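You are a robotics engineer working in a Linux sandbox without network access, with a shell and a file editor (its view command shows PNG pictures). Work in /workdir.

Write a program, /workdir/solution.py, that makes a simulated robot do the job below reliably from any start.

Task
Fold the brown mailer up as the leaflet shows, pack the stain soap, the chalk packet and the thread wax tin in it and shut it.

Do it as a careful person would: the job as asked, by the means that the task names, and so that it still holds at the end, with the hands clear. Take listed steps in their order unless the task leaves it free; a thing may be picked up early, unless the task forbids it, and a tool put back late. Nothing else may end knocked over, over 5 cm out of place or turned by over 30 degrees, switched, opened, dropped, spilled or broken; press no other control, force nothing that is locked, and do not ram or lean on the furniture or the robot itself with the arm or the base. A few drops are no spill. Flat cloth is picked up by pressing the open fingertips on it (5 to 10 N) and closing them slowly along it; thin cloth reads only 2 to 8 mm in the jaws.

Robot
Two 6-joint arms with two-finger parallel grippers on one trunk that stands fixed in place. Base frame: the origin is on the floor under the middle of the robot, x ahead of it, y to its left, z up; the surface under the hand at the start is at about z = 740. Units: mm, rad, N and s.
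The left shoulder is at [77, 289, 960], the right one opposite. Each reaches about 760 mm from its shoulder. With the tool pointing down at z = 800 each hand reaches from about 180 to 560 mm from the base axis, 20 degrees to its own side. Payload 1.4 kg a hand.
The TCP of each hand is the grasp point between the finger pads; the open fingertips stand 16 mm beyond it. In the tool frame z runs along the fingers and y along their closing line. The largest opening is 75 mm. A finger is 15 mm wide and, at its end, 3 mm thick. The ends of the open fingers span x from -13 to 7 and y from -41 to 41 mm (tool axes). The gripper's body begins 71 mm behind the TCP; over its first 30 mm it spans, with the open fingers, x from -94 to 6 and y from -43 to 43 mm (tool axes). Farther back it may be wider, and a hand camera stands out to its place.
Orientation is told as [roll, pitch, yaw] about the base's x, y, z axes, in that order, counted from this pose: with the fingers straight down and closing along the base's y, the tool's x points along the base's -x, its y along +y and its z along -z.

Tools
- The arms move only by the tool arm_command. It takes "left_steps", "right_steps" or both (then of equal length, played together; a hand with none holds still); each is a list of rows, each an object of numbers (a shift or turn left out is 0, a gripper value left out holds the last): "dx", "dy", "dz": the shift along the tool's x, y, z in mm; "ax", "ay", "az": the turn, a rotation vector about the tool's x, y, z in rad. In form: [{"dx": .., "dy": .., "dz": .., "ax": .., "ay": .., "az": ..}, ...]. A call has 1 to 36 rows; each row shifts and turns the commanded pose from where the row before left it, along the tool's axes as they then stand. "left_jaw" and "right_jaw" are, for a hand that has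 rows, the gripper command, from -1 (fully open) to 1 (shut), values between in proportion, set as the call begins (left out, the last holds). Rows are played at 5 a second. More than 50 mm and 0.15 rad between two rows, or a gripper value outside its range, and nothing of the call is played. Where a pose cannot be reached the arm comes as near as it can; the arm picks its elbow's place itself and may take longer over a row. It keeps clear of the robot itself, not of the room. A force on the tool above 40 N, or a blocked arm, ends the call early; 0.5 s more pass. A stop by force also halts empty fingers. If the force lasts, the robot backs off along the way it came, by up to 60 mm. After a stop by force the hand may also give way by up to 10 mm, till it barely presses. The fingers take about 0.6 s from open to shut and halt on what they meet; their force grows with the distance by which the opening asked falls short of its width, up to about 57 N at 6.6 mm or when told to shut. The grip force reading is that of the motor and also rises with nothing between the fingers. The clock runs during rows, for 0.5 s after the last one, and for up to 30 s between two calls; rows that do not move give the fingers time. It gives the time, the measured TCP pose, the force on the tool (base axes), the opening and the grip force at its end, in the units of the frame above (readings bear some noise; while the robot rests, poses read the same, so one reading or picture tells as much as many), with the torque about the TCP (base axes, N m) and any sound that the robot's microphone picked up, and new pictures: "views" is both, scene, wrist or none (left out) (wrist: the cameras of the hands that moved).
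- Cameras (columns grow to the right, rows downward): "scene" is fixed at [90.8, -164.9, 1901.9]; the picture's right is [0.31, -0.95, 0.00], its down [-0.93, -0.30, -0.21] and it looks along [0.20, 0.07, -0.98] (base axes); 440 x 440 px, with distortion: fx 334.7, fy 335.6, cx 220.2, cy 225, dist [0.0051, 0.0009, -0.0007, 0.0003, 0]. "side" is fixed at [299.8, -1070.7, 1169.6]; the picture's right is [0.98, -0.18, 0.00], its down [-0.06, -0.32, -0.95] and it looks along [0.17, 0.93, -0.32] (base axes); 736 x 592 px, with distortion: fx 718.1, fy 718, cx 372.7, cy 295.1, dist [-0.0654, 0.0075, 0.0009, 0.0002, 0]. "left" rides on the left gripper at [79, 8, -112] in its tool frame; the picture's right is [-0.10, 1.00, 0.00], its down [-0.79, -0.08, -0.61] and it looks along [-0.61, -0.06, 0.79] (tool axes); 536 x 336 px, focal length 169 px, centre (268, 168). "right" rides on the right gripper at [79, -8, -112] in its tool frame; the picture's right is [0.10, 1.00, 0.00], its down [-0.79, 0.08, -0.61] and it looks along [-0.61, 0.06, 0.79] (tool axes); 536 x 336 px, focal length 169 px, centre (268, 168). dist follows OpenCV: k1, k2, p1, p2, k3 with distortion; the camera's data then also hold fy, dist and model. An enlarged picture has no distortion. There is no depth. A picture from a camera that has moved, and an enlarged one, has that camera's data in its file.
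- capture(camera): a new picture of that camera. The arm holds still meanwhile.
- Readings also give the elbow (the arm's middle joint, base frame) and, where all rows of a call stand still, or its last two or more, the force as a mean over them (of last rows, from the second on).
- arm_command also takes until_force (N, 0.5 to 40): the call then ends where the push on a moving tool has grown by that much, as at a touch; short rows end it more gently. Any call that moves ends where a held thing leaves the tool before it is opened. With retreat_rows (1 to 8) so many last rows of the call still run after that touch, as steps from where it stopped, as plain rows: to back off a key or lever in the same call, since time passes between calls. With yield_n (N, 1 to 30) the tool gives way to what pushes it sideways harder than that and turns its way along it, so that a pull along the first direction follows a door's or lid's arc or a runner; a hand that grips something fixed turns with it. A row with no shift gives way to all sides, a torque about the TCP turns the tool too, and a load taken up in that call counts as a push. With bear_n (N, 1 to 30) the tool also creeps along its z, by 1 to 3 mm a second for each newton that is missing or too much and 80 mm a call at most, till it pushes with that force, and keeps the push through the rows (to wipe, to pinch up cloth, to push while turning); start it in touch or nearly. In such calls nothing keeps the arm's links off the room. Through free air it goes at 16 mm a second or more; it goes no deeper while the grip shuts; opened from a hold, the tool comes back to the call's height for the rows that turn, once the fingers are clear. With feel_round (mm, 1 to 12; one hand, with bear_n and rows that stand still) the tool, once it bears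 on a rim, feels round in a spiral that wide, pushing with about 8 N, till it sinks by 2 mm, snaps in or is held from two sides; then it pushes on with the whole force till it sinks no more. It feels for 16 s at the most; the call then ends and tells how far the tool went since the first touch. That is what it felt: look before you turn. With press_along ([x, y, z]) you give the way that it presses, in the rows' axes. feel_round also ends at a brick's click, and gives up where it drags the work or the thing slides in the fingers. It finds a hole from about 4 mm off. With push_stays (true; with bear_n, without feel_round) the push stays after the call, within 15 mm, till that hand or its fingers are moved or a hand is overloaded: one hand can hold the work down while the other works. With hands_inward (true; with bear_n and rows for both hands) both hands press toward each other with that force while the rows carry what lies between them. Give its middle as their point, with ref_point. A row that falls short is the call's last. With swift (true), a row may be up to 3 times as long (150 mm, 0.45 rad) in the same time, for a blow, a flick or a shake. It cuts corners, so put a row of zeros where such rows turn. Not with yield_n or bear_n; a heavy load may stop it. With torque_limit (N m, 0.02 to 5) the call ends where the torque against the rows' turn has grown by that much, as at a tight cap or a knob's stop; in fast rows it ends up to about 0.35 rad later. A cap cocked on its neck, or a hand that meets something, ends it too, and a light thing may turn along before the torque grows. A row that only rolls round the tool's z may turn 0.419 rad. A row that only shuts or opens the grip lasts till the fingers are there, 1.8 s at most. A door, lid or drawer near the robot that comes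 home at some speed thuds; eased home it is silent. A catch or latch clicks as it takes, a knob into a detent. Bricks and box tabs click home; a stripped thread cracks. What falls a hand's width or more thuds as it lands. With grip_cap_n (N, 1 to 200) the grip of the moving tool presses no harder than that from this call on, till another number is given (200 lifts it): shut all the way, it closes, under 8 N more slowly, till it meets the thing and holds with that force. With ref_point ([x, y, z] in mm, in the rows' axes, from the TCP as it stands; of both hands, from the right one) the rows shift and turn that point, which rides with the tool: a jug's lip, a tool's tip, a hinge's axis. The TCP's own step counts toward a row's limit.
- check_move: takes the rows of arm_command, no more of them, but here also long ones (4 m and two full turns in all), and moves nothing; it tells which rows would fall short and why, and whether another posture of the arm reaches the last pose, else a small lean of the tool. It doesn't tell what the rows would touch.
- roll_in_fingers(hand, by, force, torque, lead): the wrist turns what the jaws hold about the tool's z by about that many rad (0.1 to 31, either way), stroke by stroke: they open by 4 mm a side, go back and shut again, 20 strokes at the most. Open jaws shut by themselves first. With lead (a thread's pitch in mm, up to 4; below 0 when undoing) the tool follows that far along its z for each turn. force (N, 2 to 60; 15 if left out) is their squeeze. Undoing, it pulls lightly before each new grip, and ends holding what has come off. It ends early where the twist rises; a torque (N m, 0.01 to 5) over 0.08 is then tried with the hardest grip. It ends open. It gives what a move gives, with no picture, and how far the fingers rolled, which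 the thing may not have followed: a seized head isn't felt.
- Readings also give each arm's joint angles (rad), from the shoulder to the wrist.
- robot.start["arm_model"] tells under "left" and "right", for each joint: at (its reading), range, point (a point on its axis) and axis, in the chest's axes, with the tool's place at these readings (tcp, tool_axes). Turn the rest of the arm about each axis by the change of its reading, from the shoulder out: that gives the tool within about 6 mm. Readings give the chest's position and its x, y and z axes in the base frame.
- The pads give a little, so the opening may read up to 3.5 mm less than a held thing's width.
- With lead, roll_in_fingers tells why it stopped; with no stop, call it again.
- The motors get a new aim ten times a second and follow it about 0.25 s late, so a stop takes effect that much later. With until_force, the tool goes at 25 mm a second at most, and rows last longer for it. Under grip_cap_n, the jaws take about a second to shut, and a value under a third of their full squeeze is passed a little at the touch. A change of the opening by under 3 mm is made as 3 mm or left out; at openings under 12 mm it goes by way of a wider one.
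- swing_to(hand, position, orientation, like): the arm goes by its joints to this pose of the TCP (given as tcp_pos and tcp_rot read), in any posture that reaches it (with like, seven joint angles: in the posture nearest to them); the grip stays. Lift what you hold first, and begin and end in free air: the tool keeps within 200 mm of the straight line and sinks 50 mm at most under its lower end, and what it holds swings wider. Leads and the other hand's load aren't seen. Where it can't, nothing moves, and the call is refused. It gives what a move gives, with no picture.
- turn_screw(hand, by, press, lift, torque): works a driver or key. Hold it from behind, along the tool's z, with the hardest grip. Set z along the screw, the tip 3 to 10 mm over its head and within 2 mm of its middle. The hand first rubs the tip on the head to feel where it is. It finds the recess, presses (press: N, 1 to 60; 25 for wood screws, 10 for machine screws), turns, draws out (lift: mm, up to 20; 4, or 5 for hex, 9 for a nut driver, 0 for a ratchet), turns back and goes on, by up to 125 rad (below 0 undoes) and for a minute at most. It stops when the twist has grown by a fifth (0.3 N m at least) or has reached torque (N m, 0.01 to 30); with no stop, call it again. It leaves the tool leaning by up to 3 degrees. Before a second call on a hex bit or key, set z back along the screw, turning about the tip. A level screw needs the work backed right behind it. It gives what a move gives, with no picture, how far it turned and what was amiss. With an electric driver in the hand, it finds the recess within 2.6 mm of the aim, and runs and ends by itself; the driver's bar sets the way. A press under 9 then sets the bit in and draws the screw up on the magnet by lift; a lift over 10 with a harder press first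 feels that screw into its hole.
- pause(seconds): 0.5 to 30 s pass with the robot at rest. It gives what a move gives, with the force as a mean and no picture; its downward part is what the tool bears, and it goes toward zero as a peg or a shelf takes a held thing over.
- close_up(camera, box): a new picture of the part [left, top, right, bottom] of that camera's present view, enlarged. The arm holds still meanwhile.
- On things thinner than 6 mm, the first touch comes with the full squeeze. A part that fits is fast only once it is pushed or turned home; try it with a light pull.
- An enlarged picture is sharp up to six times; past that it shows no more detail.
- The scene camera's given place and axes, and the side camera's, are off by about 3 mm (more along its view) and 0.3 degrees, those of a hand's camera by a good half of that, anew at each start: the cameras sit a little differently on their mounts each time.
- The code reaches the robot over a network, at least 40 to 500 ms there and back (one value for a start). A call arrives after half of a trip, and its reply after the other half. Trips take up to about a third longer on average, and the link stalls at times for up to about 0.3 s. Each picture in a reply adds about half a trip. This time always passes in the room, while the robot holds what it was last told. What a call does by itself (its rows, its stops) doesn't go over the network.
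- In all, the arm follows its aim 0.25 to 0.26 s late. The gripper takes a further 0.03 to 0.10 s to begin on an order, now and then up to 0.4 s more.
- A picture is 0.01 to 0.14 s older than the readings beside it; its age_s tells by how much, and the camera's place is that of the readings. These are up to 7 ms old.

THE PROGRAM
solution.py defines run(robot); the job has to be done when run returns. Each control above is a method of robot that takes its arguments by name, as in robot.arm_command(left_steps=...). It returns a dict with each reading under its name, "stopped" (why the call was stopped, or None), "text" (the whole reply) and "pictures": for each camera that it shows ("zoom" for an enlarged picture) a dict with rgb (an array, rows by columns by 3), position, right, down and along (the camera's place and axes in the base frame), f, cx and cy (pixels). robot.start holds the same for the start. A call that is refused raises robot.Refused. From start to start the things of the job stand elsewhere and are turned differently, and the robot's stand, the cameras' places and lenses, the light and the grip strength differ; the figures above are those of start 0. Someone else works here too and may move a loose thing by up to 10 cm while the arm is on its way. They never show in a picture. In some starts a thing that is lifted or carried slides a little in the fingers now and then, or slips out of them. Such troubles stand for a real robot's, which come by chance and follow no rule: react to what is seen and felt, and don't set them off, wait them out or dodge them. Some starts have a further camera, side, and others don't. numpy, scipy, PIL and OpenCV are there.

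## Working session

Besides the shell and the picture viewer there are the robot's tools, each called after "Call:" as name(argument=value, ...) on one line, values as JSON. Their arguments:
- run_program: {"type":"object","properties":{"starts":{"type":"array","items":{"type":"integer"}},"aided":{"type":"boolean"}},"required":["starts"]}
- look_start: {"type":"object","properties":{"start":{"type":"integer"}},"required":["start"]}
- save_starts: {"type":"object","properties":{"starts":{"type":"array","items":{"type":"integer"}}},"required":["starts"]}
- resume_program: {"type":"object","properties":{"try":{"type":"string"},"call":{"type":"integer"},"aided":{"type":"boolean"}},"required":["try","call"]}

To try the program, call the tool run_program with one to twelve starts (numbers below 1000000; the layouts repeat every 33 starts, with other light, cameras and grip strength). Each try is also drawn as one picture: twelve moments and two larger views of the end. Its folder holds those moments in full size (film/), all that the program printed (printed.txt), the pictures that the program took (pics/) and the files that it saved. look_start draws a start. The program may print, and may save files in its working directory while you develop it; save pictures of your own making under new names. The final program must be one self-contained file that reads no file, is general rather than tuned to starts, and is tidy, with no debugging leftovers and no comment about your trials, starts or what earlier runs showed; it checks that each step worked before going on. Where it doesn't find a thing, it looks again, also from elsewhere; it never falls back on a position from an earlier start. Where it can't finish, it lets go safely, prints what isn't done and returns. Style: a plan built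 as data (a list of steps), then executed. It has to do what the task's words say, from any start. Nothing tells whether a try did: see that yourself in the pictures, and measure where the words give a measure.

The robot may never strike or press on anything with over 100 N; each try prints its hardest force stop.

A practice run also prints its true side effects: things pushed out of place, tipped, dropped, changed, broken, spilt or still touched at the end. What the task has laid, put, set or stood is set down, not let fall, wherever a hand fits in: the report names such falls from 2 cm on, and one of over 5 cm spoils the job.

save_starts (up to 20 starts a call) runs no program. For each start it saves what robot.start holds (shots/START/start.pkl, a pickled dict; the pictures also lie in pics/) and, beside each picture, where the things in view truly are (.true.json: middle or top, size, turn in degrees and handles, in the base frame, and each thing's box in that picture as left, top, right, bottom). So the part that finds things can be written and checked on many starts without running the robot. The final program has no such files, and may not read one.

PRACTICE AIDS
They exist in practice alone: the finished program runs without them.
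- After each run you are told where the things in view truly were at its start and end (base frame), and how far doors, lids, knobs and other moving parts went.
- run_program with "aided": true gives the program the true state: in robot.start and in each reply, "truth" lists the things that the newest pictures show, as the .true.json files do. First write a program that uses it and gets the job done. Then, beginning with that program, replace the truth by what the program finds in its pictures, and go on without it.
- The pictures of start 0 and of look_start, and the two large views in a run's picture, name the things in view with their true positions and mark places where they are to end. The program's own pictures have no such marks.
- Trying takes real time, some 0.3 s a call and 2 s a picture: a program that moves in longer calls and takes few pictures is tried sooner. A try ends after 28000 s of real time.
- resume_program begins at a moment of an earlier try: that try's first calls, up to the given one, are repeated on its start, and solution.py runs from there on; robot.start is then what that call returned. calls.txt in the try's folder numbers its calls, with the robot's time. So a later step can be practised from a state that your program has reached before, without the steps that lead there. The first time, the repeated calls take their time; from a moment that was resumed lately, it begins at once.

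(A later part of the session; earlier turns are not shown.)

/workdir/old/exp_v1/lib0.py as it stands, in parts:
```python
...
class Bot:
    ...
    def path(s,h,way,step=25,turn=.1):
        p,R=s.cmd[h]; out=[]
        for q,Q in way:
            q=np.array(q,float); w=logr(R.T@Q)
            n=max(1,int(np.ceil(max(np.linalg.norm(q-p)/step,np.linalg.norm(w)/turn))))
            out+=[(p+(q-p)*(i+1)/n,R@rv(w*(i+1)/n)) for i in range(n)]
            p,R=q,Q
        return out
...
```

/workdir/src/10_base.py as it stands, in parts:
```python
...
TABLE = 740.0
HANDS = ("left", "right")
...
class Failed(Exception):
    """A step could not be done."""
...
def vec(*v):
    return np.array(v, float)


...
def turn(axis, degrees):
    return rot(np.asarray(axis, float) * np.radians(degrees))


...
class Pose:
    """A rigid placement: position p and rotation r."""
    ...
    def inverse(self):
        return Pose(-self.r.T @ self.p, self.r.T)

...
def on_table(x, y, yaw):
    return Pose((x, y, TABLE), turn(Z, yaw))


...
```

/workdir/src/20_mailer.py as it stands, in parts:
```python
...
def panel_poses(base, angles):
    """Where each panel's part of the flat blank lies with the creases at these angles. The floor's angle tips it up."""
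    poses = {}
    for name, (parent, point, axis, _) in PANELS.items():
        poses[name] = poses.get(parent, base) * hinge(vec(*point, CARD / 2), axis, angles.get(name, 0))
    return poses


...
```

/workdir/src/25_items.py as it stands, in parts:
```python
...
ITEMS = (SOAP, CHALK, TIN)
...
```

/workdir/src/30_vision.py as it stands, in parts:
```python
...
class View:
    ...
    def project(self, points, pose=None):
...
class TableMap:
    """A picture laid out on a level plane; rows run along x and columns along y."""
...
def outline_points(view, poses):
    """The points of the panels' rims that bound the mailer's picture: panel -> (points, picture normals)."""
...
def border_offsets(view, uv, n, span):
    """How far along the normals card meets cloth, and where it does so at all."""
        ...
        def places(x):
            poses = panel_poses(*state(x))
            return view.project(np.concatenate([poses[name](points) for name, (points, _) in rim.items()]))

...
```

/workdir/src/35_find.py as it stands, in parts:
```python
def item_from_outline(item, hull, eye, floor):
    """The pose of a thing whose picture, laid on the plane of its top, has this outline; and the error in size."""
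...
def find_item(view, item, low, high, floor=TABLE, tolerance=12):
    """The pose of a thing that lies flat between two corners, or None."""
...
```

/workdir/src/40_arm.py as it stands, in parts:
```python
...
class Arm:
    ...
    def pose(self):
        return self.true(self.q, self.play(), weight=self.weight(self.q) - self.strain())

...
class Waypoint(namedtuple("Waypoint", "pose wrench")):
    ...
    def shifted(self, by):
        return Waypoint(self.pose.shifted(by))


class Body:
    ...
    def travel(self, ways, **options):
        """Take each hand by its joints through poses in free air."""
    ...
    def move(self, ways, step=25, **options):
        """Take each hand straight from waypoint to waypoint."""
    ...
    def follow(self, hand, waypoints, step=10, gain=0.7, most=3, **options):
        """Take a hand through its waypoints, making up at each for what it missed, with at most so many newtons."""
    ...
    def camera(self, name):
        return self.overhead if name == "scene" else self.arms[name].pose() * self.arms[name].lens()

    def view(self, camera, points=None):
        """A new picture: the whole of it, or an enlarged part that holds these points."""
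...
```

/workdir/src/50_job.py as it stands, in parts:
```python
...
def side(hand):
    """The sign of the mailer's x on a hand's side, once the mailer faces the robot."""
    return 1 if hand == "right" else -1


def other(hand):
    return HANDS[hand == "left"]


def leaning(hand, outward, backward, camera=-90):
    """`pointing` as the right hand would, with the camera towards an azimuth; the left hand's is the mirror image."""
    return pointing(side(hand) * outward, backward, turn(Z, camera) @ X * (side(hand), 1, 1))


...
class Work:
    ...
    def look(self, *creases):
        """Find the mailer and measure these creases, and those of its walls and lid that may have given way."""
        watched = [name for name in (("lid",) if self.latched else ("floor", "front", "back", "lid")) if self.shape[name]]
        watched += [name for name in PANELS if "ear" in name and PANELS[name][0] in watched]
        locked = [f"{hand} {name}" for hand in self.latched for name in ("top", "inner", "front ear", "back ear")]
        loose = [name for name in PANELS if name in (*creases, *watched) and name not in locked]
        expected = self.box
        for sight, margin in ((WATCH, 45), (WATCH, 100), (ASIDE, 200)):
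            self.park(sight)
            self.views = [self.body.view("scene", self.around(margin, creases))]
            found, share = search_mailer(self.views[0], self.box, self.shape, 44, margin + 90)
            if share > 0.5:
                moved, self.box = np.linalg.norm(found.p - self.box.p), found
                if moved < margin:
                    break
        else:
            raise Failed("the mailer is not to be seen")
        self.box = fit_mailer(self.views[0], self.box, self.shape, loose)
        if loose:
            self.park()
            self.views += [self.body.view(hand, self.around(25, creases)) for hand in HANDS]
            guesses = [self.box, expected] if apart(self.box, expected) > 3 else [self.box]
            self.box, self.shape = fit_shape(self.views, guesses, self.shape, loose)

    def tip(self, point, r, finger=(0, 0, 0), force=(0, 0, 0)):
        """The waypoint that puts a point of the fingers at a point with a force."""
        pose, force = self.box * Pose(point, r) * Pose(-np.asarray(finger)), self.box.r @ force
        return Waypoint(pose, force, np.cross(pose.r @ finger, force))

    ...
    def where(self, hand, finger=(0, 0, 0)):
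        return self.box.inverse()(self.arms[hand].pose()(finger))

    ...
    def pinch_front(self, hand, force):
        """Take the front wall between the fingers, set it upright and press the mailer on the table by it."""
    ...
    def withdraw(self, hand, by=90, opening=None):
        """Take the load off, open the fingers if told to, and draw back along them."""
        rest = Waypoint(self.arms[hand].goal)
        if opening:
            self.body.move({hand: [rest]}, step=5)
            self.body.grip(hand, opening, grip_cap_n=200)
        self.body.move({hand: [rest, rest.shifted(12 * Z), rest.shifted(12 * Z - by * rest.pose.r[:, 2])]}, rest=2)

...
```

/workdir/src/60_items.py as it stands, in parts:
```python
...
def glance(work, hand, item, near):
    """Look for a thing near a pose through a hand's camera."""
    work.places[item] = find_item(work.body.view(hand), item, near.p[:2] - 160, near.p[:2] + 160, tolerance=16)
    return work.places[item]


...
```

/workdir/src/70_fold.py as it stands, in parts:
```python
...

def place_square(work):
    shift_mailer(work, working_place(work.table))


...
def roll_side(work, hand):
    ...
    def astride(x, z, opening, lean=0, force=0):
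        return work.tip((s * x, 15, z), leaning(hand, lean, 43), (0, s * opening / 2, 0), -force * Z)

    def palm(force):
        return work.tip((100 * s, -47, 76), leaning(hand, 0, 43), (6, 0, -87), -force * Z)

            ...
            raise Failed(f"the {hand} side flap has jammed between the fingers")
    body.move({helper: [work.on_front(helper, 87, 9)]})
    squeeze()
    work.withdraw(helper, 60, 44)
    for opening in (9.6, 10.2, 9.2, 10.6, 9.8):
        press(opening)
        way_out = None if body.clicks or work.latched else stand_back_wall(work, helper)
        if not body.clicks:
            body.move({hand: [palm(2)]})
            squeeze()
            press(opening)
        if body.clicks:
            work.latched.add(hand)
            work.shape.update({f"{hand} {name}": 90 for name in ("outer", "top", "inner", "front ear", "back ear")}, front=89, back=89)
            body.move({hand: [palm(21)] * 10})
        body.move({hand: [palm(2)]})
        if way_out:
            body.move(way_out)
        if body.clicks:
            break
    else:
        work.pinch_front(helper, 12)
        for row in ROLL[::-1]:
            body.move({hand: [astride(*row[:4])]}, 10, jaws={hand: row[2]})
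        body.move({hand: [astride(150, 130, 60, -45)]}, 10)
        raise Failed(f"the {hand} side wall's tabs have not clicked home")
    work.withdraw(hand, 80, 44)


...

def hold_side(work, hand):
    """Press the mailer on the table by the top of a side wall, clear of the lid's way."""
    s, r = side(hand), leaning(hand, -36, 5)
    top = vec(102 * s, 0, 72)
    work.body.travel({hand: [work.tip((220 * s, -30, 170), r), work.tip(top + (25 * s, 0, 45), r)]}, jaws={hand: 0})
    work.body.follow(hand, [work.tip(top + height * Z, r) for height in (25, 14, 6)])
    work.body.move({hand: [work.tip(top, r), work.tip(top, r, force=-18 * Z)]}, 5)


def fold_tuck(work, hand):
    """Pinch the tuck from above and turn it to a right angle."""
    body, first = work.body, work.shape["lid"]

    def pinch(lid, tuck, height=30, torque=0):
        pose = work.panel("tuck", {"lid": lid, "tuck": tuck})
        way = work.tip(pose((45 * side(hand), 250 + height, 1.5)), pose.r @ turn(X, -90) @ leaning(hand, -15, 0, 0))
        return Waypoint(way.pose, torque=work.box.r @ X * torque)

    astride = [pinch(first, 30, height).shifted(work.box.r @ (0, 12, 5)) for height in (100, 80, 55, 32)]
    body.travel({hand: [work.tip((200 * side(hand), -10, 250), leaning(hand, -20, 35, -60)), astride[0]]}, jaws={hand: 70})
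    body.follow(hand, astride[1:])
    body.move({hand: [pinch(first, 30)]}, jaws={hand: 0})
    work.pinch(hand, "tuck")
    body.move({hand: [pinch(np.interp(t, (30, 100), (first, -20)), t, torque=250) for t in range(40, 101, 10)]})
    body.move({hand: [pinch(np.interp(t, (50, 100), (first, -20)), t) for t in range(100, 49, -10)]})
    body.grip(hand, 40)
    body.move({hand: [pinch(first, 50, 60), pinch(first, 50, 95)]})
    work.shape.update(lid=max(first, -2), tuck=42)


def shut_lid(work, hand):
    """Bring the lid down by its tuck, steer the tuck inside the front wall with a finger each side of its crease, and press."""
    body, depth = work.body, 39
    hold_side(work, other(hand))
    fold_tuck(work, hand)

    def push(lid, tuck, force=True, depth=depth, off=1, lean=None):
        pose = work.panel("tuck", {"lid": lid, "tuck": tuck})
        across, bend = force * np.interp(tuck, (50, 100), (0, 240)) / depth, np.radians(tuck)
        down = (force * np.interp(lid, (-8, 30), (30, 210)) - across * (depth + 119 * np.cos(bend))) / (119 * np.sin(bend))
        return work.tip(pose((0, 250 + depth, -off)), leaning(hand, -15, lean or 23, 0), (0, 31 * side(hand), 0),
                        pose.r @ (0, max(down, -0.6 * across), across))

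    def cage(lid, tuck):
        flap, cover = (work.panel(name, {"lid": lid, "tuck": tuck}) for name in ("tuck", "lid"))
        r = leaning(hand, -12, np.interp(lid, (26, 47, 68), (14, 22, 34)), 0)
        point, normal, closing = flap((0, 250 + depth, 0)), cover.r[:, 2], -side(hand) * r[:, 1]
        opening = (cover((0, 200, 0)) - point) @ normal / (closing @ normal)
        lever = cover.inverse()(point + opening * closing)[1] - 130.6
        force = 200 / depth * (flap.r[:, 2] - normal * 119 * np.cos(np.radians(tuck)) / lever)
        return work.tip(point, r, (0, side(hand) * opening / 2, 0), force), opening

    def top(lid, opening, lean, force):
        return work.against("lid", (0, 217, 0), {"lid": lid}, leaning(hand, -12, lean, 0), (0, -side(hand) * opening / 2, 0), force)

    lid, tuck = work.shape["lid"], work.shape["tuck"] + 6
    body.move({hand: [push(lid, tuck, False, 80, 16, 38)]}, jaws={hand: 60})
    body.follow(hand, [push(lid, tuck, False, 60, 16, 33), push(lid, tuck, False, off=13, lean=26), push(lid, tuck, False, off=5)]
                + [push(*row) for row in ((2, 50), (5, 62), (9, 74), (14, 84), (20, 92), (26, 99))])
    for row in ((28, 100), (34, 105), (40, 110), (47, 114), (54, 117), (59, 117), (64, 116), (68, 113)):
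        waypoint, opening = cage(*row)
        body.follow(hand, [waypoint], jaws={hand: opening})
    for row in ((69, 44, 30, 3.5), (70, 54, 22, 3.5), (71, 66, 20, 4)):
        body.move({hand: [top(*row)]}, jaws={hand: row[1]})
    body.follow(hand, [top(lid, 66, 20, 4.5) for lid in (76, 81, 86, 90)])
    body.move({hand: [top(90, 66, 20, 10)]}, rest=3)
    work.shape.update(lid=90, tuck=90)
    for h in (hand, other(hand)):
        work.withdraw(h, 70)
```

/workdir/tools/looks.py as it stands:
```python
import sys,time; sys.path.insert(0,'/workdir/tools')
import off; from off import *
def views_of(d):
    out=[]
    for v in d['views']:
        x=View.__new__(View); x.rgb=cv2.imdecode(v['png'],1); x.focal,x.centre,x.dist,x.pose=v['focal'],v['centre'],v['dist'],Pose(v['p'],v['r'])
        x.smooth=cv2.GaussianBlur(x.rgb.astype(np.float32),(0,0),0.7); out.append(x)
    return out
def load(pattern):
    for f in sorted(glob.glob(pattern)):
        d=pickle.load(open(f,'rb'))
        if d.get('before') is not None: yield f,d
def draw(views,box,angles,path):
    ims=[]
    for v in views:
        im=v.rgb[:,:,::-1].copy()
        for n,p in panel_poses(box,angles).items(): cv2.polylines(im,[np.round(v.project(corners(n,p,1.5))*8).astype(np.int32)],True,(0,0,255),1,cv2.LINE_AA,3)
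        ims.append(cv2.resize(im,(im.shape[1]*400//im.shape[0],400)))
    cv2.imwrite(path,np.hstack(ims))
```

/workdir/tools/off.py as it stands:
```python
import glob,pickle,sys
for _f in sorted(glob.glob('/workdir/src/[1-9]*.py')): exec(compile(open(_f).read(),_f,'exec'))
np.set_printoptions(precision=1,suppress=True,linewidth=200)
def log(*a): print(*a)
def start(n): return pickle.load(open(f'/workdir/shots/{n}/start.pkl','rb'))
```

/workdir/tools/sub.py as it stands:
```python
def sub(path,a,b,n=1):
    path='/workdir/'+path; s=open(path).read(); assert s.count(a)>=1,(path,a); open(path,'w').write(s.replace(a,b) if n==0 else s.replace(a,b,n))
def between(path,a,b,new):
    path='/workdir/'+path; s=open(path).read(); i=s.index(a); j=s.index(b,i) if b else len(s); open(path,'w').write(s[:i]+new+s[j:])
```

```bash
cd /workdir; python3 - <<'E'
import sys; sys.path.insert(0,'tools')
from looks import *
ims=[]
for n in ('0435','0487','0706'):
    d=pickle.load(open(f'runs/111_start9/look_{n}.pkl','rb')); v=views_of(d)[0]
    box=on_table(*d['box'][0][:2],d['box'][1]); m=d['truth']['brown mailer']
    print(n,v.rgb.shape,v.pose.p,box.p[:2]-m['centre'][:2],{k:round(a) for k,a in d['shape'].items()})
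    K=2; im=cv2.resize(v.rgb[:,:,::-1],None,fx=K,fy=K,interpolation=cv2.INTER_CUBIC)
    rim=outline_points(v,panel_poses(box,d['shape'])); P=panel_poses(box,d['shape'])
    for name,(p,nn) in rim.items():
        uv=v.project(P[name](p)); o,ok=border_offsets(v,uv,nn,8)
        for a,b,k in zip(uv,uv+o[:,None]*nn,ok):
            cv2.circle(im,tuple(np.round((a+.5)*K).astype(int)),1,(0,0,255),-1)
            if k: cv2.circle(im,tuple(np.round((b+.5)*K).astype(int)),1,(255,255,0),-1)
    ims.append(cv2.resize(im,(im.shape[1]*700//im.shape[0],700),interpolation=cv2.INTER_AREA))
cv2.imwrite('v/a.png',np.hstack(ims[1:]))
E
```

```text
0435 (440, 440, 3) [ 731.   -63.  1917.9] [-8.1  0.6] {'floor': 2, 'front': 89, 'back': 89, 'lid': 0, 'tuck': 0, 'left front ear': 88, 'left back ear': 95, 'left wing': 0, 'left outer': 0, 'left top': 0, 'left inner': 0, 'right front ear': 90, 'right back ear': 90, 'right wing': 0, 'right outer': 86, 'right top': 90, 'right inner': 90}
0487 (440, 440, 3) [ 731.   -63.  1917.9] [-8.   4.9] {'floor': 2, 'front': 89, 'back': 89, 'lid': 2, 'tuck': 0, 'left front ear': 90, 'left back ear': 90, 'left wing': 0, 'left outer': 92, 'left top': 90, 'left inner': 90, 'right front ear': 90, 'right back ear': 90, 'right wing': 0, 'right outer': 86, 'right top': 90, 'right inner': 90}
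0706 (440, 440, 3) [ 731.   -63.  1917.9] [-7.8  4.2] {'floor': 2, 'front': 89, 'back': 89, 'lid': 7, 'tuck': 0, 'left front ear': 90, 'left back ear': 90, 'left wing': 100, 'left outer': 92, 'left top': 90, 'left inner': 90, 'right front ear': 90, 'right back ear': 90, 'right wing': 90, 'right outer': 86, 'right top': 90, 'right inner': 90}
```

View /workdir/v/a.png

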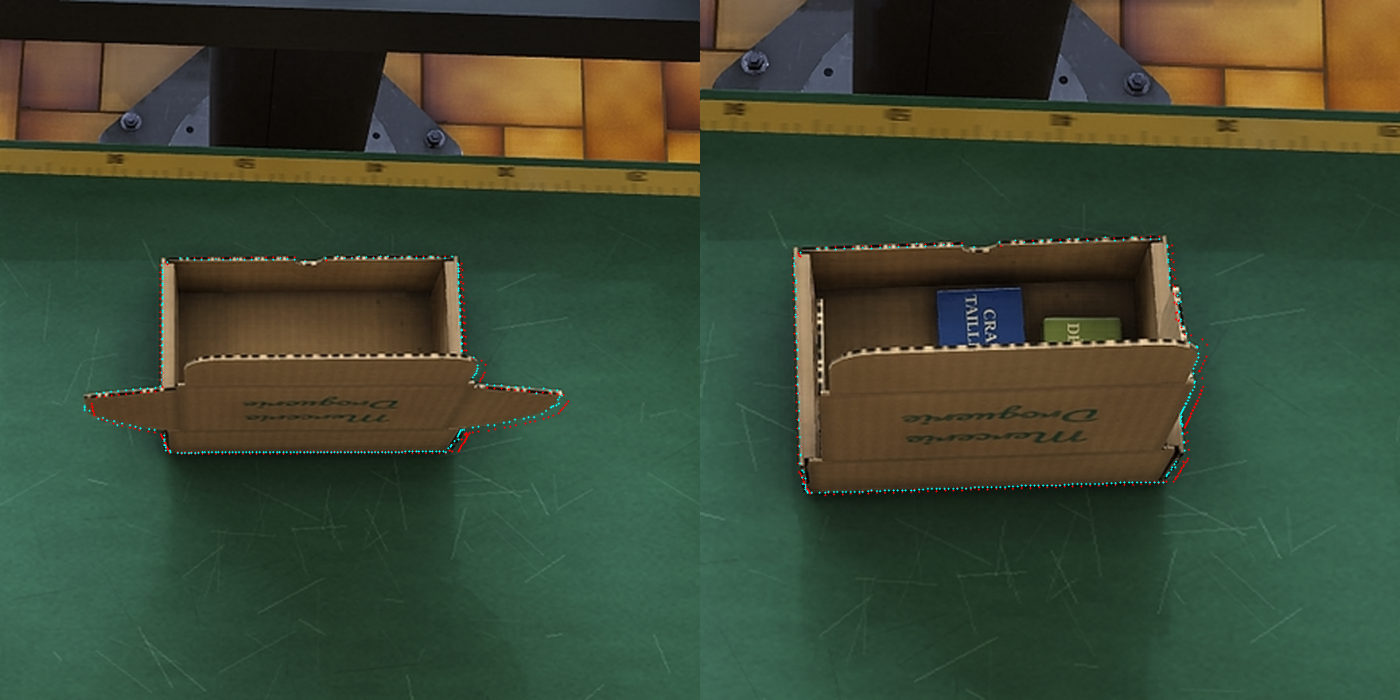

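```bash
cd /workdir; python3 - <<'E'
import sys; sys.path.insert(0,'tools')
from looks import *
for run in sorted(glob.glob('runs/1[01][0-9]_*')):
    last={}
    for f,d in load(run+'/look_*.pkl'):
        if d['tag'].startswith(('pack','fold_wing','shut')):
            for k,v in d['angles'].items():
                if any(w in k for w in ('outer','top','inner')) or k in('front','back','floor'): last[k]=v
    if last: print(run[5:],' '.join(f'{last.get(k,-1):.0f}' for k in ('floor','front','back')),'|',*[' '.join(f'{last.get(h+" "+k,-1):.0f}' for k in ('outer','top','inner'))+' |' for h in HANDS])
E
```

```text
100_start4 0 90 92 | 90 89 90 | 90 89 91 |
100_start8 0 88 92 | 90 90 90 | 90 88 91 |
104_start1 0 88 92 | 90 91 89 | 90 84 96 |
104_start10 0 90 92 | 90 90 89 | 90 81 98 |
104_start6 0 90 92 | 90 91 89 | 90 89 90 |
111_start0 0 90 92 | 90 90 89 | 90 91 88 |
111_start11 0 90 92 | 90 90 90 | 90 83 96 |
111_start2 0 90 92 | 90 90 90 | 90 82 97 |
111_start3 0 88 92 | 90 90 90 | 90 90 90 |
111_start5 0 90 90 | 90 81 98 | 90 78 101 |
111_start7 0 90 92 | 90 90 89 | 90 90 90 |
111_start9 0 90 -1 | 90 89 90 | 90 88 91 |
117_start9 0 90 -1 | 90 90 90 | 90 89 90 |
```

```bash
cd /workdir; for r in 111_start2 111_start11 111_start5 111_start0 111_start3 104_start10 104_start1; do echo "$r: $(grep -E '^\[[0-9]+\] (roll|pack|fold_wing|shut)' runs/$r/log.txt | sed -E 's/^\[([0-9]+)\] ([a-z_]+):(.*)/\2 \3/' | awk '{s=substr($1,1,1) substr($1,length($1)); r="";l=""; for(i=2;i<=NF;i++){if($i~/^Rtop/)r=substr($i,6,2); if($i~/^Ltop/)l=substr($i,6,2)} printf "%s:%s/%s ", s,r,l}')"; done; grep -B1 -A1 click runs/111_start2/log.txt runs/111_start11/log.txt runs/111_start3/log.txt | grep note | cut -c1-150
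```

```text
111_start2: rr:83/ rl:83/90 pp:83/90 pt:83/90 pn:83/90 fr:83/90 fl:83/90 sr:82/90 
111_start11: rr:85/ rl:85/90 pp:85/90 pt:85/90 pn:85/90 fr:84/90 fl:84/90 sr:83/90 
111_start5: rr:69/ rr:22/ rr:80/ rl:80/ rl:80/76 pp:80/77 pt:80/77 pn:80/77 fr:79/79 fl:79/79 sr:78/81 
111_start0: rr:-0/ rr:87/ rr:86/ rr:91/ rl:91/90 pp:91/90 pt:91/90 pn:91/90 fr:91/90 fl:91/90 sr:91/90 
111_start3: rr:91/ rl:91/90 pp:91/90 pt:91/90 pn:91/90 fr:90/90 fl:90/90 sr:90/90 
104_start10: rr:83/ rl:82/91 pp:82/91 pt:82/91 pn:82/91 fr:82/91 fl:82/90 sr:81/90 
104_start1: rr:86/ rl:86/24 rl:86/24 rl:85/91 pp:85/91 pt:85/91 pn:85/91 pn:85/91 fr:85/91 fl:85/91 sr:84/91 
runs/111_start2/log.txt-   note 348 ['stopped in row 2 (right hand): the held thing left the tool; the commanded pose is now the measured one']
runs/111_start2/log.txt:   note 350 ['heard: click, click']
runs/111_start2/log.txt:   note 405 ['heard: click, click', 'stopped in row 6 (left hand): the held thing left the tool; the commanded pose is now the
runs/111_start11/log.txt-   note 332 ['stopped in row 3 (right hand): the held thing left the tool; the commanded pose is now the measured one']
runs/111_start11/log.txt:   note 341 ['heard: click, click']
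runs/111_start11/log.txt:   note 396 ['heard: click, click', 'stopped in row 5 (left hand): the held thing left the tool; the commanded pose is now th
runs/111_start3/log.txt-   note 381 ['stopped in row 5 (right hand): the held thing left the tool; the commanded pose is now the measured one']
runs/111_start3/log.txt:   note 382 ['heard: click, click']
runs/111_start3/log.txt:   note 434 ['heard: click, click']
```

```bash
cd /workdir; python3 - <<'E'
import sys; sys.path.insert(0,'tools')
from sub import *
sub('src/50_job.py','''        locked = [f"{hand} {name}" for hand in self.latched for name in ("top", "inner", "front ear", "back ear")]
''','''        locked = [f"{hand} {name}" for hand in self.latched for name in ("top", "inner", "front ear", "back ear")]
        for hand in self.latched:
            self.shape.update(dict.fromkeys((*locked, f"{hand} outer", "front", "back"), 90), floor=0)
''')
between('src/70_fold.py','''        if body.clicks:
            work.latched.add(hand)''','''    else:
        work.pinch_front(helper, 12)''','''        body.move({hand: [palm(2)]})
        if way_out:
            body.move(way_out)
        if body.clicks:
            work.latched.add(hand)
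            body.move({hand: [palm(22)]}, jaws={hand: 14}, rest=12)
            break
''')
between('src/70_fold.py','def hold_side(','def fold_tuck','''def hold_side(work, hand):
    """Press the mailer on the table by the top of a side wall, clear of the lid's way."""
    s, r, top = side(hand), leaning(hand, -36, 5), vec(100.5 * side(hand), 0, 72)
    work.body.travel({hand: [work.tip((220 * s, -30, 170), r), work.tip(top + (25 * s, 0, 45), r)]}, jaws={hand: 0})
    for _ in range(3):
        work.body.follow(hand, [work.tip(top + height * Z, r) for height in (25, 14, 6)])
        work.body.move({hand: [work.tip(top, r), work.tip(top, r, force=(-2.5 * s, 0, -18))]}, 5, rest=2)
        slip = work.where(hand) - top
        if slip[2] > -9:
            return
        work.withdraw(hand, 30)
        top[0] -= 4 * np.sign(slip[0])
    raise Failed(f"the {hand} hand slips off the side wall")


''')
sub('src/70_fold.py','''    body, depth = work.body, 39
    hold_side(work, other(hand))
    fold_tuck(work, hand)
''','''    body, depth = work.body, 39
    hold_side(work, other(hand))
    body.travel({hand: [work.tip((200 * side(hand), -10, 250), leaning(hand, -20, 35, -60))]}, jaws={hand: 70})
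    if work.shape["tuck"] < 30:
        fold_tuck(work, hand)
    first, bent = work.shape["lid"], work.shape["tuck"] + 6
''')
sub('src/70_fold.py','''    body.travel({hand: [work.tip((200 * side(hand), -10, 250), leaning(hand, -20, 35, -60)), astride[0]]}, jaws={hand: 70})
''','''    body.travel({hand: astride[:1]})
''')
sub('src/70_fold.py','np.interp(lid, (-8, 30), (30, 210))','np.interp(lid - first, (-8, 30), (30, 210))')
between('src/70_fold.py','''    lid, tuck = work.shape["lid"], work.shape["tuck"] + 6''','''    body.follow(hand, [top(lid, 66, 20, 4.5)''','''    if first < 66:
        body.travel({hand: [push(first, bent, False, 80, 16 + first, 38)]}, jaws={hand: 60})
        body.follow(hand, [push(first, bent, False, *row) for row in ((60, 16, 33), (depth, 13, 26), (depth, 5))]
                    + [push(max(lid, first + lid / 8), max(tuck, bent)) for lid, tuck in TUCK_IN[:6]])
        for waypoint, opening in [cage(lid, tuck) for lid, tuck in TUCK_IN[6:] if lid > first + 3]:
            body.follow(hand, [waypoint], jaws={hand: opening})
        for row in ((69, 44, 30, 3.5), (70, 54, 22, 3.5), (71, 66, 20, 4)):
            body.move({hand: [top(*row)]}, jaws={hand: row[1]})
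    else:
        body.travel({hand: [top(first, 66, 20, 0).shifted(50 * Z)]}, jaws={hand: 66})
''')
sub('src/70_fold.py','''def shut_lid(work, hand):''','''# the lid's and the tuck's angles on the tuck's way inside the front wall
TUCK_IN = [(2, 50), (5, 62), (9, 74), (14, 84), (20, 92), (26, 99),
           (28, 100), (34, 105), (40, 110), (47, 114), (54, 117), (59, 117), (64, 116), (68, 113)]


def shut_lid(work, hand):''')
sub('src/70_fold.py','''def place_square(work):
    shift_mailer''','''def place_square(work):
    if not work.latched or work.shape["lid"] < 20:
        shift_mailer''')
E
cat src/60_items.py src/35_find.py src/25_items.py
```

```text
# ---- handling the things

GRASP_HEIGHT = 7


def spot_item(work, item):
    """Where a thing lies; if that is not known, look for it with all cameras, and with the hands moved about."""
    for sight, camera in product((WATCH, ASIDE, (330, 330, 980, 0, 15, 0), (300, 130, 1000, -30, 15, -30)), CAMERAS):
        if not work.places.get(item):
            work.park(sight)
            work.places[item] = find_item(work.body.view(camera), item, work.table.low, work.table.high, tolerance=16)
    if not work.places[item]:
        raise Failed(f"the {item.name} is not to be seen")
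    return work.places[item]


def glance(work, hand, item, near):
    """Look for a thing near a pose through a hand's camera."""
    work.places[item] = find_item(work.body.view(hand), item, near.p[:2] - 160, near.p[:2] + 160, tolerance=16)
    return work.places[item]


def neighbours(work, item):
    return [(i, pose) for i, pose in work.places.items() if pose and i != item]


def hand_for(pose):
    return "left" if pose.p[1] > 0 else "right"


def hover(grasp):
    return Waypoint(grasp.shifted(45 * Z - 55 * grasp.r[:, 2]))


def plan_grasp(work, item, pose, packing):
    """The grasp across a thing's width: at its packing lean, or at any lean and a little askew. None if there is none."""
    if packing and pose.p[0] < 270:
        return None
    hand = hand_for(pose)
    arm, outward = work.arms[hand], azimuth(from_shoulder(hand, pose.p))
    if item.length == item.width:
        choices = [(abs(off) / 3, outward + off, 0) for off in (0, 30, -30, 60, -60)]
    else:
        quarters = (0, 90, 180, 270) if item.length < 60 else (0, 180)
        choices = [(abs(wrap(pose.yaw + quarter - outward)) / 10 + abs(skew), pose.yaw + quarter + skew, skew)
                   for quarter, skew in product(quarters, (0,) if packing else (0, 10, -10, 18, -18))]
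    leans = [item.lean] if packing else [item.lean, -15, 0, 10, 20, 30, 41]
    for _, yaw, _, lean in sorted((cost + abs(lean - item.lean) / 8, yaw, skew, lean)
                                  for (cost, yaw, skew), lean in product(choices, leans)):
        grasp = Pose(pose.p + GRASP_HEIGHT * Z, facing(yaw, lean, yaw))
        fingers = grasp([(x, y, 0) for x in (-12, 6) for y in (-44, 44)])
        if all(gap_to(i, p, fingers).min() > 3 for i, p in neighbours(work, item)) \
                and min(arm.slack(grasp), arm.slack(hover(grasp).pose)) > 8:
            return grasp
    return None


def pick(work, item, packing):
    """Take a thing after a last look through the hand's camera.

    Returns the hand and its pose in the thing's frame, or None if the thing does not lie as it was thought to.
    """
    hand, planned = hand_for(work.places[item]), plan_grasp(work, item, work.places[item], packing)
    work.park(hands=[other(hand)])
    work.body.travel({hand: [hover(planned)]}, jaws={hand: 75}, rest=1)
    pose = glance(work, hand, item, planned)
    grasp = pose and plan_grasp(work, item, pose, packing)
    if not grasp or np.linalg.norm(planned.twist_to(grasp) / np.repeat((25, 0.6), 3)) > 1:
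        return None
    work.places[item] = None
    work.body.follow(hand, [Waypoint(grasp.shifted(up * Z - back * grasp.r[:, 2]))
                            for up, back in ((35, 20), (28, 5), (18, 0), (8, 0), (0, 0))])
    work.body.grip(hand, 0, rest=6, grip_cap_n=25)
    work.laden.add(hand)
    check_held(work, hand, item)
    return hand, Pose(GRASP_HEIGHT * Z, turn(Z, 90 - azimuth(grasp.r[:, 1])) @ grasp.r)


def check_held(work, hand, item):
    if not item.width - 6 < work.arms[hand].width < item.width + 20:
        work.laden.discard(hand)
        raise Failed(f"the {item.name} is not between the fingers")


def carry(work, hand, item, waypoints, step=25):
    """Take a held thing from waypoint to waypoint, giving the robot's beam a berth."""
    arm = work.arms[hand]
    for waypoint in waypoints:
        way = [next((p for p in (pose.shifted(x * X) for x in range(0, 91, 10)) if arm.slack(p) > 6), pose)
               for pose in between(arm.goal, [waypoint.pose], 50, 0.2)[:-1]]
        work.body.move({hand: [*map(Waypoint, way), waypoint]}, step)
        check_held(work, hand, item)


def drag(work, item, swept):
    """With the fingertips on its top, draw a thing that is too far off or too near for a grasp to where it can be taken."""
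    pose = work.places[item]
    hand = hand_for(pose)
    out = from_shoulder(hand, pose.p)
    pull, r = X, facing(0, -14, 0)
    if np.linalg.norm(out) > 400:
        pull = -vec(*unit(out), 0)
        r = turn(np.cross(Z, pull), np.clip((np.linalg.norm(out) - 408) / 5, 20, 58)) @ facing(azimuth(out) - 90 * side(hand))
    start, way = pose.p + item.height * Z + 8 * pull, pose.p + np.outer(range(0, 121, 20), pull)
    for neighbour in [i for i, p in neighbours(work, item) if gap_to(i, p, way).min() < 55]:
        set_aside(work, neighbour, np.r_[swept, way + 25 * np.cross(pull, Z), way - 25 * np.cross(pull, Z)])
    work.body.travel({hand: [Waypoint(Pose(start + 30 * Z - 60 * r[:, 2], r))]}, jaws={hand: 0})
    work.body.follow(hand, [Waypoint(Pose(start + h * Z - b * r[:, 2], r)) for h, b in ((20, 20), (12, 5), (6, 0))])
    work.body.move({hand: [Waypoint(Pose(start, r), -5 * Z), Waypoint(Pose(start + 120 * pull, r), 3 * pull - 5 * Z)]}, 8)
    work.withdraw(hand, 60)
    work.places[item] = None


def swept_points(work):
    """Points of the table that the mailer will pass over or stand on."""
    first, second = raising_place(work.table), working_place(work.table)
    poses = plan_slide(work.table, work.box, first)[::2] + slide_path(first, second, second.yaw - first.yaw)[::2]
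    fingers = [first([(40, -160, 0), (-10, 350, 0)]), second([(-300, -10, 0), (300, -10, 0)])]
    return np.concatenate(fingers + [pose(np.r_[BLANK_RIM[0][::5], PRESS_SPOTS[::4]]) for pose in poses + [first, second]])


def waiting_place(work, item, hand, grip, swept):
    """A free place for a thing, where the hand that holds it can put it down and later take it for packing."""
    spots = np.array([(x, -side(hand) * y, TABLE) for x, y in product(range(290, 620, 15), range(290, 560, 15))])
    gaps = [np.linalg.norm(spots[:, None] - swept, axis=-1).min(1) - 75, work.table.room(spots) - 130,
            work.table.inset(spots) - 50, spots[:, 0] - work.table.low[0] - 85]
    gaps += [np.linalg.norm(spots - pose.p, axis=1) - 105 for _, pose in neighbours(work, item)]
    merit = np.minimum(np.min(gaps, 0), 15) - np.abs(np.linalg.norm(from_shoulder(hand, spots), axis=1) - 350) / 30 \
        - np.linalg.norm(spots - work.arms[hand].goal.p, axis=1) / 60
    for spot, askew in product(spots[np.argsort(-merit)[:60]], (0, 35, 60)):
        pose = on_table(*spot[:2], azimuth(from_shoulder(hand, spot)) + askew * side(hand))
        if work.arms[hand].slack((pose * grip).shifted((-15, 0, 28))) > 10 and plan_grasp(work, item, pose.shifted(-15 * X), True):
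            return pose
    raise Failed(f"there is no free place for the {item.name}")


def set_aside(work, item, swept):
    """See to it that a thing lies clear of the swept points, where it can be taken for packing."""
    gap = 35
    for _ in range(7):
        pose = spot_item(work, item)
        if gap_to(item, pose, swept).min() > gap and plan_grasp(work, item, pose, True):
            return
        if plan_grasp(work, item, pose, False) is None:
            drag(work, item, swept)
        elif taken := pick(work, item, False):
            hand, grip = taken
            place = waiting_place(work, item, hand, grip, swept)
            down, held = Waypoint(place * grip), work.arms[hand].goal
            carry(work, hand, item, [Waypoint(held.shifted(24 * Z - 8 * held.r[:, 2])), down.shifted(28 * Z)])
            carry(work, hand, item, [down.shifted(6 * Z), Waypoint(down.pose, -3 * Z)], 6)
            work.withdraw(hand, 70, 75)
            work.laden.clear()
            glance(work, hand, item, place)
            gap = 10
    raise Failed(f"the {item.name} does not get to a free place")


def clear_table(work):
    places = {item: spot_item(work, item) for item in ITEMS}
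    swept = swept_points(work)
    for item in sorted(ITEMS, key=lambda i: np.linalg.norm(from_shoulder(hand_for(places[i]), places[i].p))):
        set_aside(work, item, swept)
    work.look()


def packed(work, item):
    return (np.abs(work.box.inverse()(spot_item(work, item).p)[:2]) < (85, 50)).all()


def pack(work, item):
    """Set a thing on the mailer's floor; next to a side wall it goes down on its inner edge first."""
    if packed(work, item):
        return
    for _ in range(4):
        set_aside(work, item, work.box(cuboid((-100, -60, 0), (100, 60, 0))))
        if taken := pick(work, item, True):
            break
    else:
        raise Failed(f"the {item.name} is not where a hand can take it")
    hand, grip = taken
    s, held = side(hand), work.arms[hand].goal
    flat = Pose((*item.spot, CARD), turn(Z, 90))
    down = Waypoint(work.box * hinge(flat.p + np.sign(item.roll) * item.width / 2 * X, Y, item.roll) * flat * grip)
    beside = Waypoint(work.box * Pose((215 * s, -45, 95), flat.r) * grip)
    above = Waypoint(work.box * Pose((item.spot[0], min(item.spot[1], -15), 95), flat.r) * grip)
    carry(work, hand, item, [Waypoint(held.shifted(24 * Z)), beside, above, down.shifted(80 * Z)])
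    work.body.follow(hand, [down.shifted(h * Z) for h in (65, 50, 36, 26, 14, 5)])
    check_held(work, hand, item)
    work.body.move({hand: [Waypoint(down.pose, -3 * Z)]}, 3, rest=1)
    work.body.move({hand: [down]})
    work.body.grip(hand, work.arms[hand].width + 11, grip_cap_n=200)
    work.laden.clear()
    work.body.move({hand: [down.shifted(25 * Z), down.shifted(90 * Z)]}, 15)
    work.body.grip(hand, 75)
    glance(work, hand, item, down.pose)
    work.body.move({hand: [above, beside]}, 15)
    work.look()
    if not packed(work, item):
        raise Failed(f"the {item.name} is not in the mailer")


def item_from_outline(item, hull, eye, floor):
    """The pose of a thing whose picture, laid on the plane of its top, has this outline; and the error in size."""
    yaw = cv2.minAreaRect(hull.astype(np.float32))[2]
    spread = (eye[2] - floor) / (eye[2] - floor - item.height)
    fits = []
    for yaw in (yaw, yaw + 90):
        middle, error = np.zeros(2), 0
        for axis, size in zip(turn(Z, yaw)[:2, :2].T, (item.length, item.width)):
            low, high, foot = (hull @ axis).min(), (hull @ axis).max(), eye[:2] @ axis
            if foot < low:
                place, low = high - size / 2, foot + (low - foot) * spread
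            elif foot > high:
                place, high = low + size / 2, foot + (high - foot) * spread
            else:
                place = (low + high) / 2
            middle, error = middle + place * axis, error + (high - low - size) ** 2
        fits.append((Pose((*middle, floor), turn(Z, yaw)), np.sqrt(error)))
    return min(fits, key=lambda fit: fit[1])


def find_item(view, item, low, high, floor=TABLE, tolerance=12):
    """The pose of a thing that lies flat between two corners, or None."""
    plan = TableMap(view, floor + item.height, 1.0, low, high)
    red, blue = chroma(plan.rgb)
    mask = (red > item.red[0]) & (red < item.red[1]) & (blue > item.blue[0]) & (blue < item.blue[1]) & plan.seen
    mask = cv2.morphologyEx(mask.astype(np.uint8), cv2.MORPH_OPEN, np.ones((5, 5), np.uint8))
    mask = cv2.morphologyEx(mask, cv2.MORPH_CLOSE, np.ones((11, 11), np.uint8))
    white = (np.abs(red) < 0.1) & (np.abs(blue) < 0.12) & (plan.rgb[..., 1] > 140)
    found = [(None, tolerance)]
    for contour in cv2.findContours(mask, cv2.RETR_EXTERNAL, cv2.CHAIN_APPROX_SIMPLE)[0]:
        hull = cv2.convexHull(contour)
        ring = np.zeros_like(mask)
        if cv2.contourArea(hull) > 900 and white[cv2.polylines(ring, [hull], True, 1, 14) > mask].mean() < 0.35:
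            found.append(item_from_outline(item, hull[:, 0, ::-1] + plan.low, view.pose.p, floor))
    return min(found, key=lambda fit: fit[1])[0]


class Table:
    """The cloth's extent, and how far each place is from the robot's column and from what stands at the back."""

    def __init__(self, view, blank):
        self.plan = plan = TableMap(view, TABLE, 5.0, (-100, -800), (1100, 800))
        cloth = is_cloth(plan.rgb) & plan.seen
        xs, ys = plan.points[cloth.sum(1) > 25, 0, 0], plan.points[0, cloth.sum(0) > 25, 1]
        if not (len(xs) and len(ys)):
            raise Failed("the table is not in the picture")
        self.low, self.high = vec(xs[0], ys[0]), vec(xs[-1], ys[-1])
        card = cv2.dilate(view.sample(view.project(plan.points), silhouette(view, panel_poses(blank, {}))), np.ones((7, 7))) > 0
        behind = (plan.points[..., 0] > self.low[0] + 330) & (self.inset(plan.points) > 10)
        taken = cv2.morphologyEx((plan.seen & behind & ~cloth & ~card).astype(np.uint8), cv2.MORPH_OPEN, np.ones((4, 4)))
        _, labels, stats, _ = cv2.connectedComponentsWithStats(taken)
        taken = (taken > 0) & (stats[labels, cv2.CC_STAT_AREA] * plan.cell ** 2 > 6000)
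        taken |= np.linalg.norm(plan.points[..., :2], axis=-1) < 100
        self.distances = cv2.distanceTransform((~taken).astype(np.uint8), cv2.DIST_L2, 5) * plan.cell

    def inset(self, points):
        """How far points lie inside the table's edges."""
        return np.minimum(points[..., :2] - self.low, self.high - points[..., :2]).min(-1)

    def room(self, points):
        cells = np.clip(np.round(self.plan.cells(points)), 0, np.array(self.distances.shape[::-1]) - 1).astype(int)
        return self.distances[cells[..., 1], cells[..., 0]]


# ---------------------------------------------------------------- the things to pack
# A thing's frame lies under its middle with x along its length. Colours are ranges of the log ratios of red and
# of blue to green. It is set down at `spot` in the mailer's frame, by a hand that leans and rolls clear of the walls.

Item = namedtuple("Item", "name length width height red blue spot lean roll")

SOAP = Item("stain soap", 72, 46, 18, (-0.34, 0.0), (-1.0, -0.33), (-55, 4), 30, 18)
CHALK = Item("chalk packet", 56, 50, 17, (-1.5, -0.2), (0.22, 1.5), (3, -16), 21, 0)
TIN = Item("thread wax tin", 52, 52, 17, (0.55, 2.5), (-0.5, 0.3), (57, 24), 38, -20)
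ITEMS = (SOAP, CHALK, TIN)


def gap_to(item, pose, points):
    """How far points lie outside a thing's footprint."""
    d = np.abs(pose.inverse()(points)[..., :2])
    if item.length == item.width:
        return np.linalg.norm(d, axis=-1) - item.width / 2
    d = d - vec(item.length, item.width) / 2
    return np.linalg.norm(np.maximum(d, 0), axis=-1) + np.minimum(d.max(-1), 0)
```

```bash
cd /workdir; grep -E "^ +\[5[1-9]|^ +\[60" runs/111_start9/log.txt | head -12; python3 - <<'E'
import sys; sys.path.insert(0,'tools')
from looks import *
ims=[]
for n in ('0540','0545','0547','0548','0602'):
    d=pickle.load(open(f'runs/111_start9/look_{n}.pkl','rb')); v=views_of(d)[0]
    im=v.rgb[:,:,::-1]; ims.append(cv2.resize(im,(im.shape[1]*300//im.shape[0],300)))
W=max(sum(i.shape[1] for i in ims[:3]),sum(i.shape[1] for i in ims[3:]))
rows=[np.hstack(ims[:3]),np.hstack(ims[3:])]
cv2.imwrite('v/a.png',np.vstack([np.pad(r,((0,0),(0,W-r.shape[1]),(0,0))) for r in rows]))
E
```

```text
    [51] left chalk packet: 396 393 15 true 399 394 748 y16 t0
    [53] left stain soap: 482 252 0 true 492 253 749 y1 t0
    [511] left stain soap: 395 61 2 true 401 59 752 y2 t0
    [518] left chalk packet: 393 394 16 true 399 394 748 y16 t0
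    [540] left chalk packet: None true 377 2 751 y2 t0
    [546] scene chalk packet: None true 377 2 751 y2 t0
    [547] left chalk packet: None true 377 2 751 y2 t0
    [548] right chalk packet: None true 377 2 751 y2 t0
    [550] scene chalk packet: None true 377 2 751 y2 t0
    [551] left chalk packet: None true 377 2 751 y2 t0
    [552] right chalk packet: None true 377 2 751 y2 t0
    [554] scene chalk packet: None true 377 2 751 y2 t0
```

View /workdir/v/a.png

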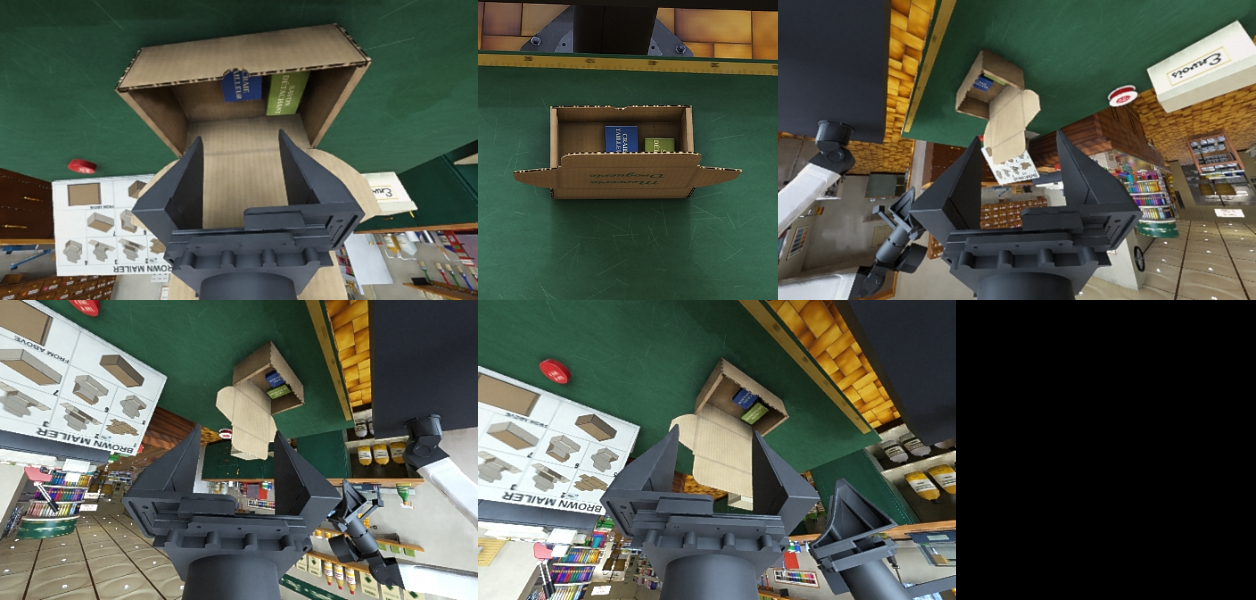

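```bash
cd /workdir; python3 - <<'E'
import sys; sys.path.insert(0,'tools')
from sub import *
sub('src/60_items.py','''def glance(work, hand, item, near):
    """Look for a thing near a pose through a hand's camera."""
    work.places[item] = find_item(work.body.view(hand), item, near.p[:2] - 160, near.p[:2] + 160, tolerance=16)''','''def glance(work, hand, item, near, hidden=0):
    """Look for a thing near a pose through a hand's camera; so many mm of it may be hidden."""
    work.places[item] = find_item(work.body.view(hand), item, near.p[:2] - 160, near.p[:2] + 160, 16 + hidden)''')
sub('src/60_items.py','glance(work, hand, item, down.pose)','glance(work, hand, item, down.pose, 22)')
sub('src/60_items.py',', tolerance=16)',')',0)
sub('src/50_job.py',', tolerance=16)',')',0)
sub('src/35_find.py','def find_item(view, item, low, high, floor=TABLE, tolerance=12):','def find_item(view, item, low, high, tolerance=16):')
sub('src/35_find.py','TableMap(view, floor + item.height','TableMap(view, TABLE + item.height')
sub('src/35_find.py',', view.pose.p, floor))',', view.pose.p))')
sub('src/35_find.py','def item_from_outline(item, hull, eye, floor):','def item_from_outline(item, hull, eye):')
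sub('src/35_find.py','(eye[2] - floor) / (eye[2] - floor - item.height)','(eye[2] - TABLE) / (eye[2] - TABLE - item.height)')
sub('src/35_find.py','Pose((*middle, floor), turn(Z, yaw))','on_table(*middle, yaw)')
E
python3 - <<'E'
import sys; sys.path.insert(0,'tools')
from looks import *
for f in sorted(glob.glob('runs/1[01][0-9]_*/look_*.pkl')):
    d=pickle.load(open(f,'rb'))
    if d['tag'].startswith('wrist') and d['shape']['left outer']>80:
        it=[i for i in ITEMS if i.name==d['tag'][6:]][0]; t=d['truth'].get(it.name); box=on_table(*d['box'][0][:2],d['box'][1])
        v=views_of(d)[0]
        if t and abs(box.inverse()(t['centre'])[0])<90 and v.pose.p[2]<1000:
            c=np.array(t['centre'][:2]); r=[find_item(v,it,c-160,c+160,tol) for tol in (16,38)]
            print(f[5:-4],it.name[-4:],*['-' if p is None else box.inverse()(p.p)[:2].round() for p in r],end=' ; ')
E
```

```text
100_start4/look_0445 soap [-54.   8.] [-54.   8.] ; 100_start4/look_0472 cket - [ -0. -15.] ; 100_start4/look_0500  tin [56. 31.] [56. 31.] ; 100_start8/look_0566 soap [-54.   7.] [-54.   7.] ; 100_start8/look_0595 cket - [ -2. -20.] ; 100_start8/look_0625  tin [52. 30.] [52. 30.] ; 104_start1/look_0536 soap - [-54.   2.] ; 104_start1/look_0566 cket - [  2. -16.] ; 104_start1/look_0617  tin [54. 34.] [54. 34.] ; 104_start10/look_0460 soap [-56.  10.] [-56.  10.] ; 104_start10/look_0489 cket - [  1. -18.] ; 104_start10/look_0519  tin [55. 29.] [55. 29.] ; 104_start6/look_0403 soap [-55.  11.] [-55.  11.] ; 104_start6/look_0432 cket - [  1. -19.] ; 104_start6/look_0462  tin [54. 35.] [54. 35.] ; 111_start0/look_0618 soap - [-54.   2.] ; 111_start0/look_0648 cket - [  1. -18.] ; 111_start0/look_0678  tin [54. 31.] [54. 31.] ; 111_start11/look_0430 soap [-56.   6.] [-56.   6.] ; 111_start11/look_0459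 cket - [  0. -23.] ; 111_start11/look_0489  tin [53. 30.] [53. 30.] ; 111_start2/look_0439 soap - [-57.   2.] ; 111_start2/look_0469 cket - - ; 111_start2/look_0499  tin [56. 26.] [56. 26.] ; 111_start3/look_0467 soap - [-58.   4.] ; 111_start3/look_0499 cket - [  1. -19.] ; 111_start3/look_0540  tin [56. 27.] [56. 27.] ; 111_start5/look_0654 soap [-53.   5.] [-53.   5.] ; 111_start5/look_0681 cket [  2. -15.] [  2. -15.] ; 111_start5/look_0708  tin [53. 35.] [53. 35.] ; 111_start7/look_0462 soap [-56.  10.] [-56.  10.] ; 111_start7/look_0489 cket - [ -2. -16.] ; 111_start7/look_0517  tin [56. 35.] [56. 35.] ; 111_start9/look_0511 soap [-55.   8.] [-55.   8.] ; 111_start9/look_0540 cket - [ -0. -17.] ; 111_start9/look_0627  tin [58. 29.] [58. 29.] ; 
```

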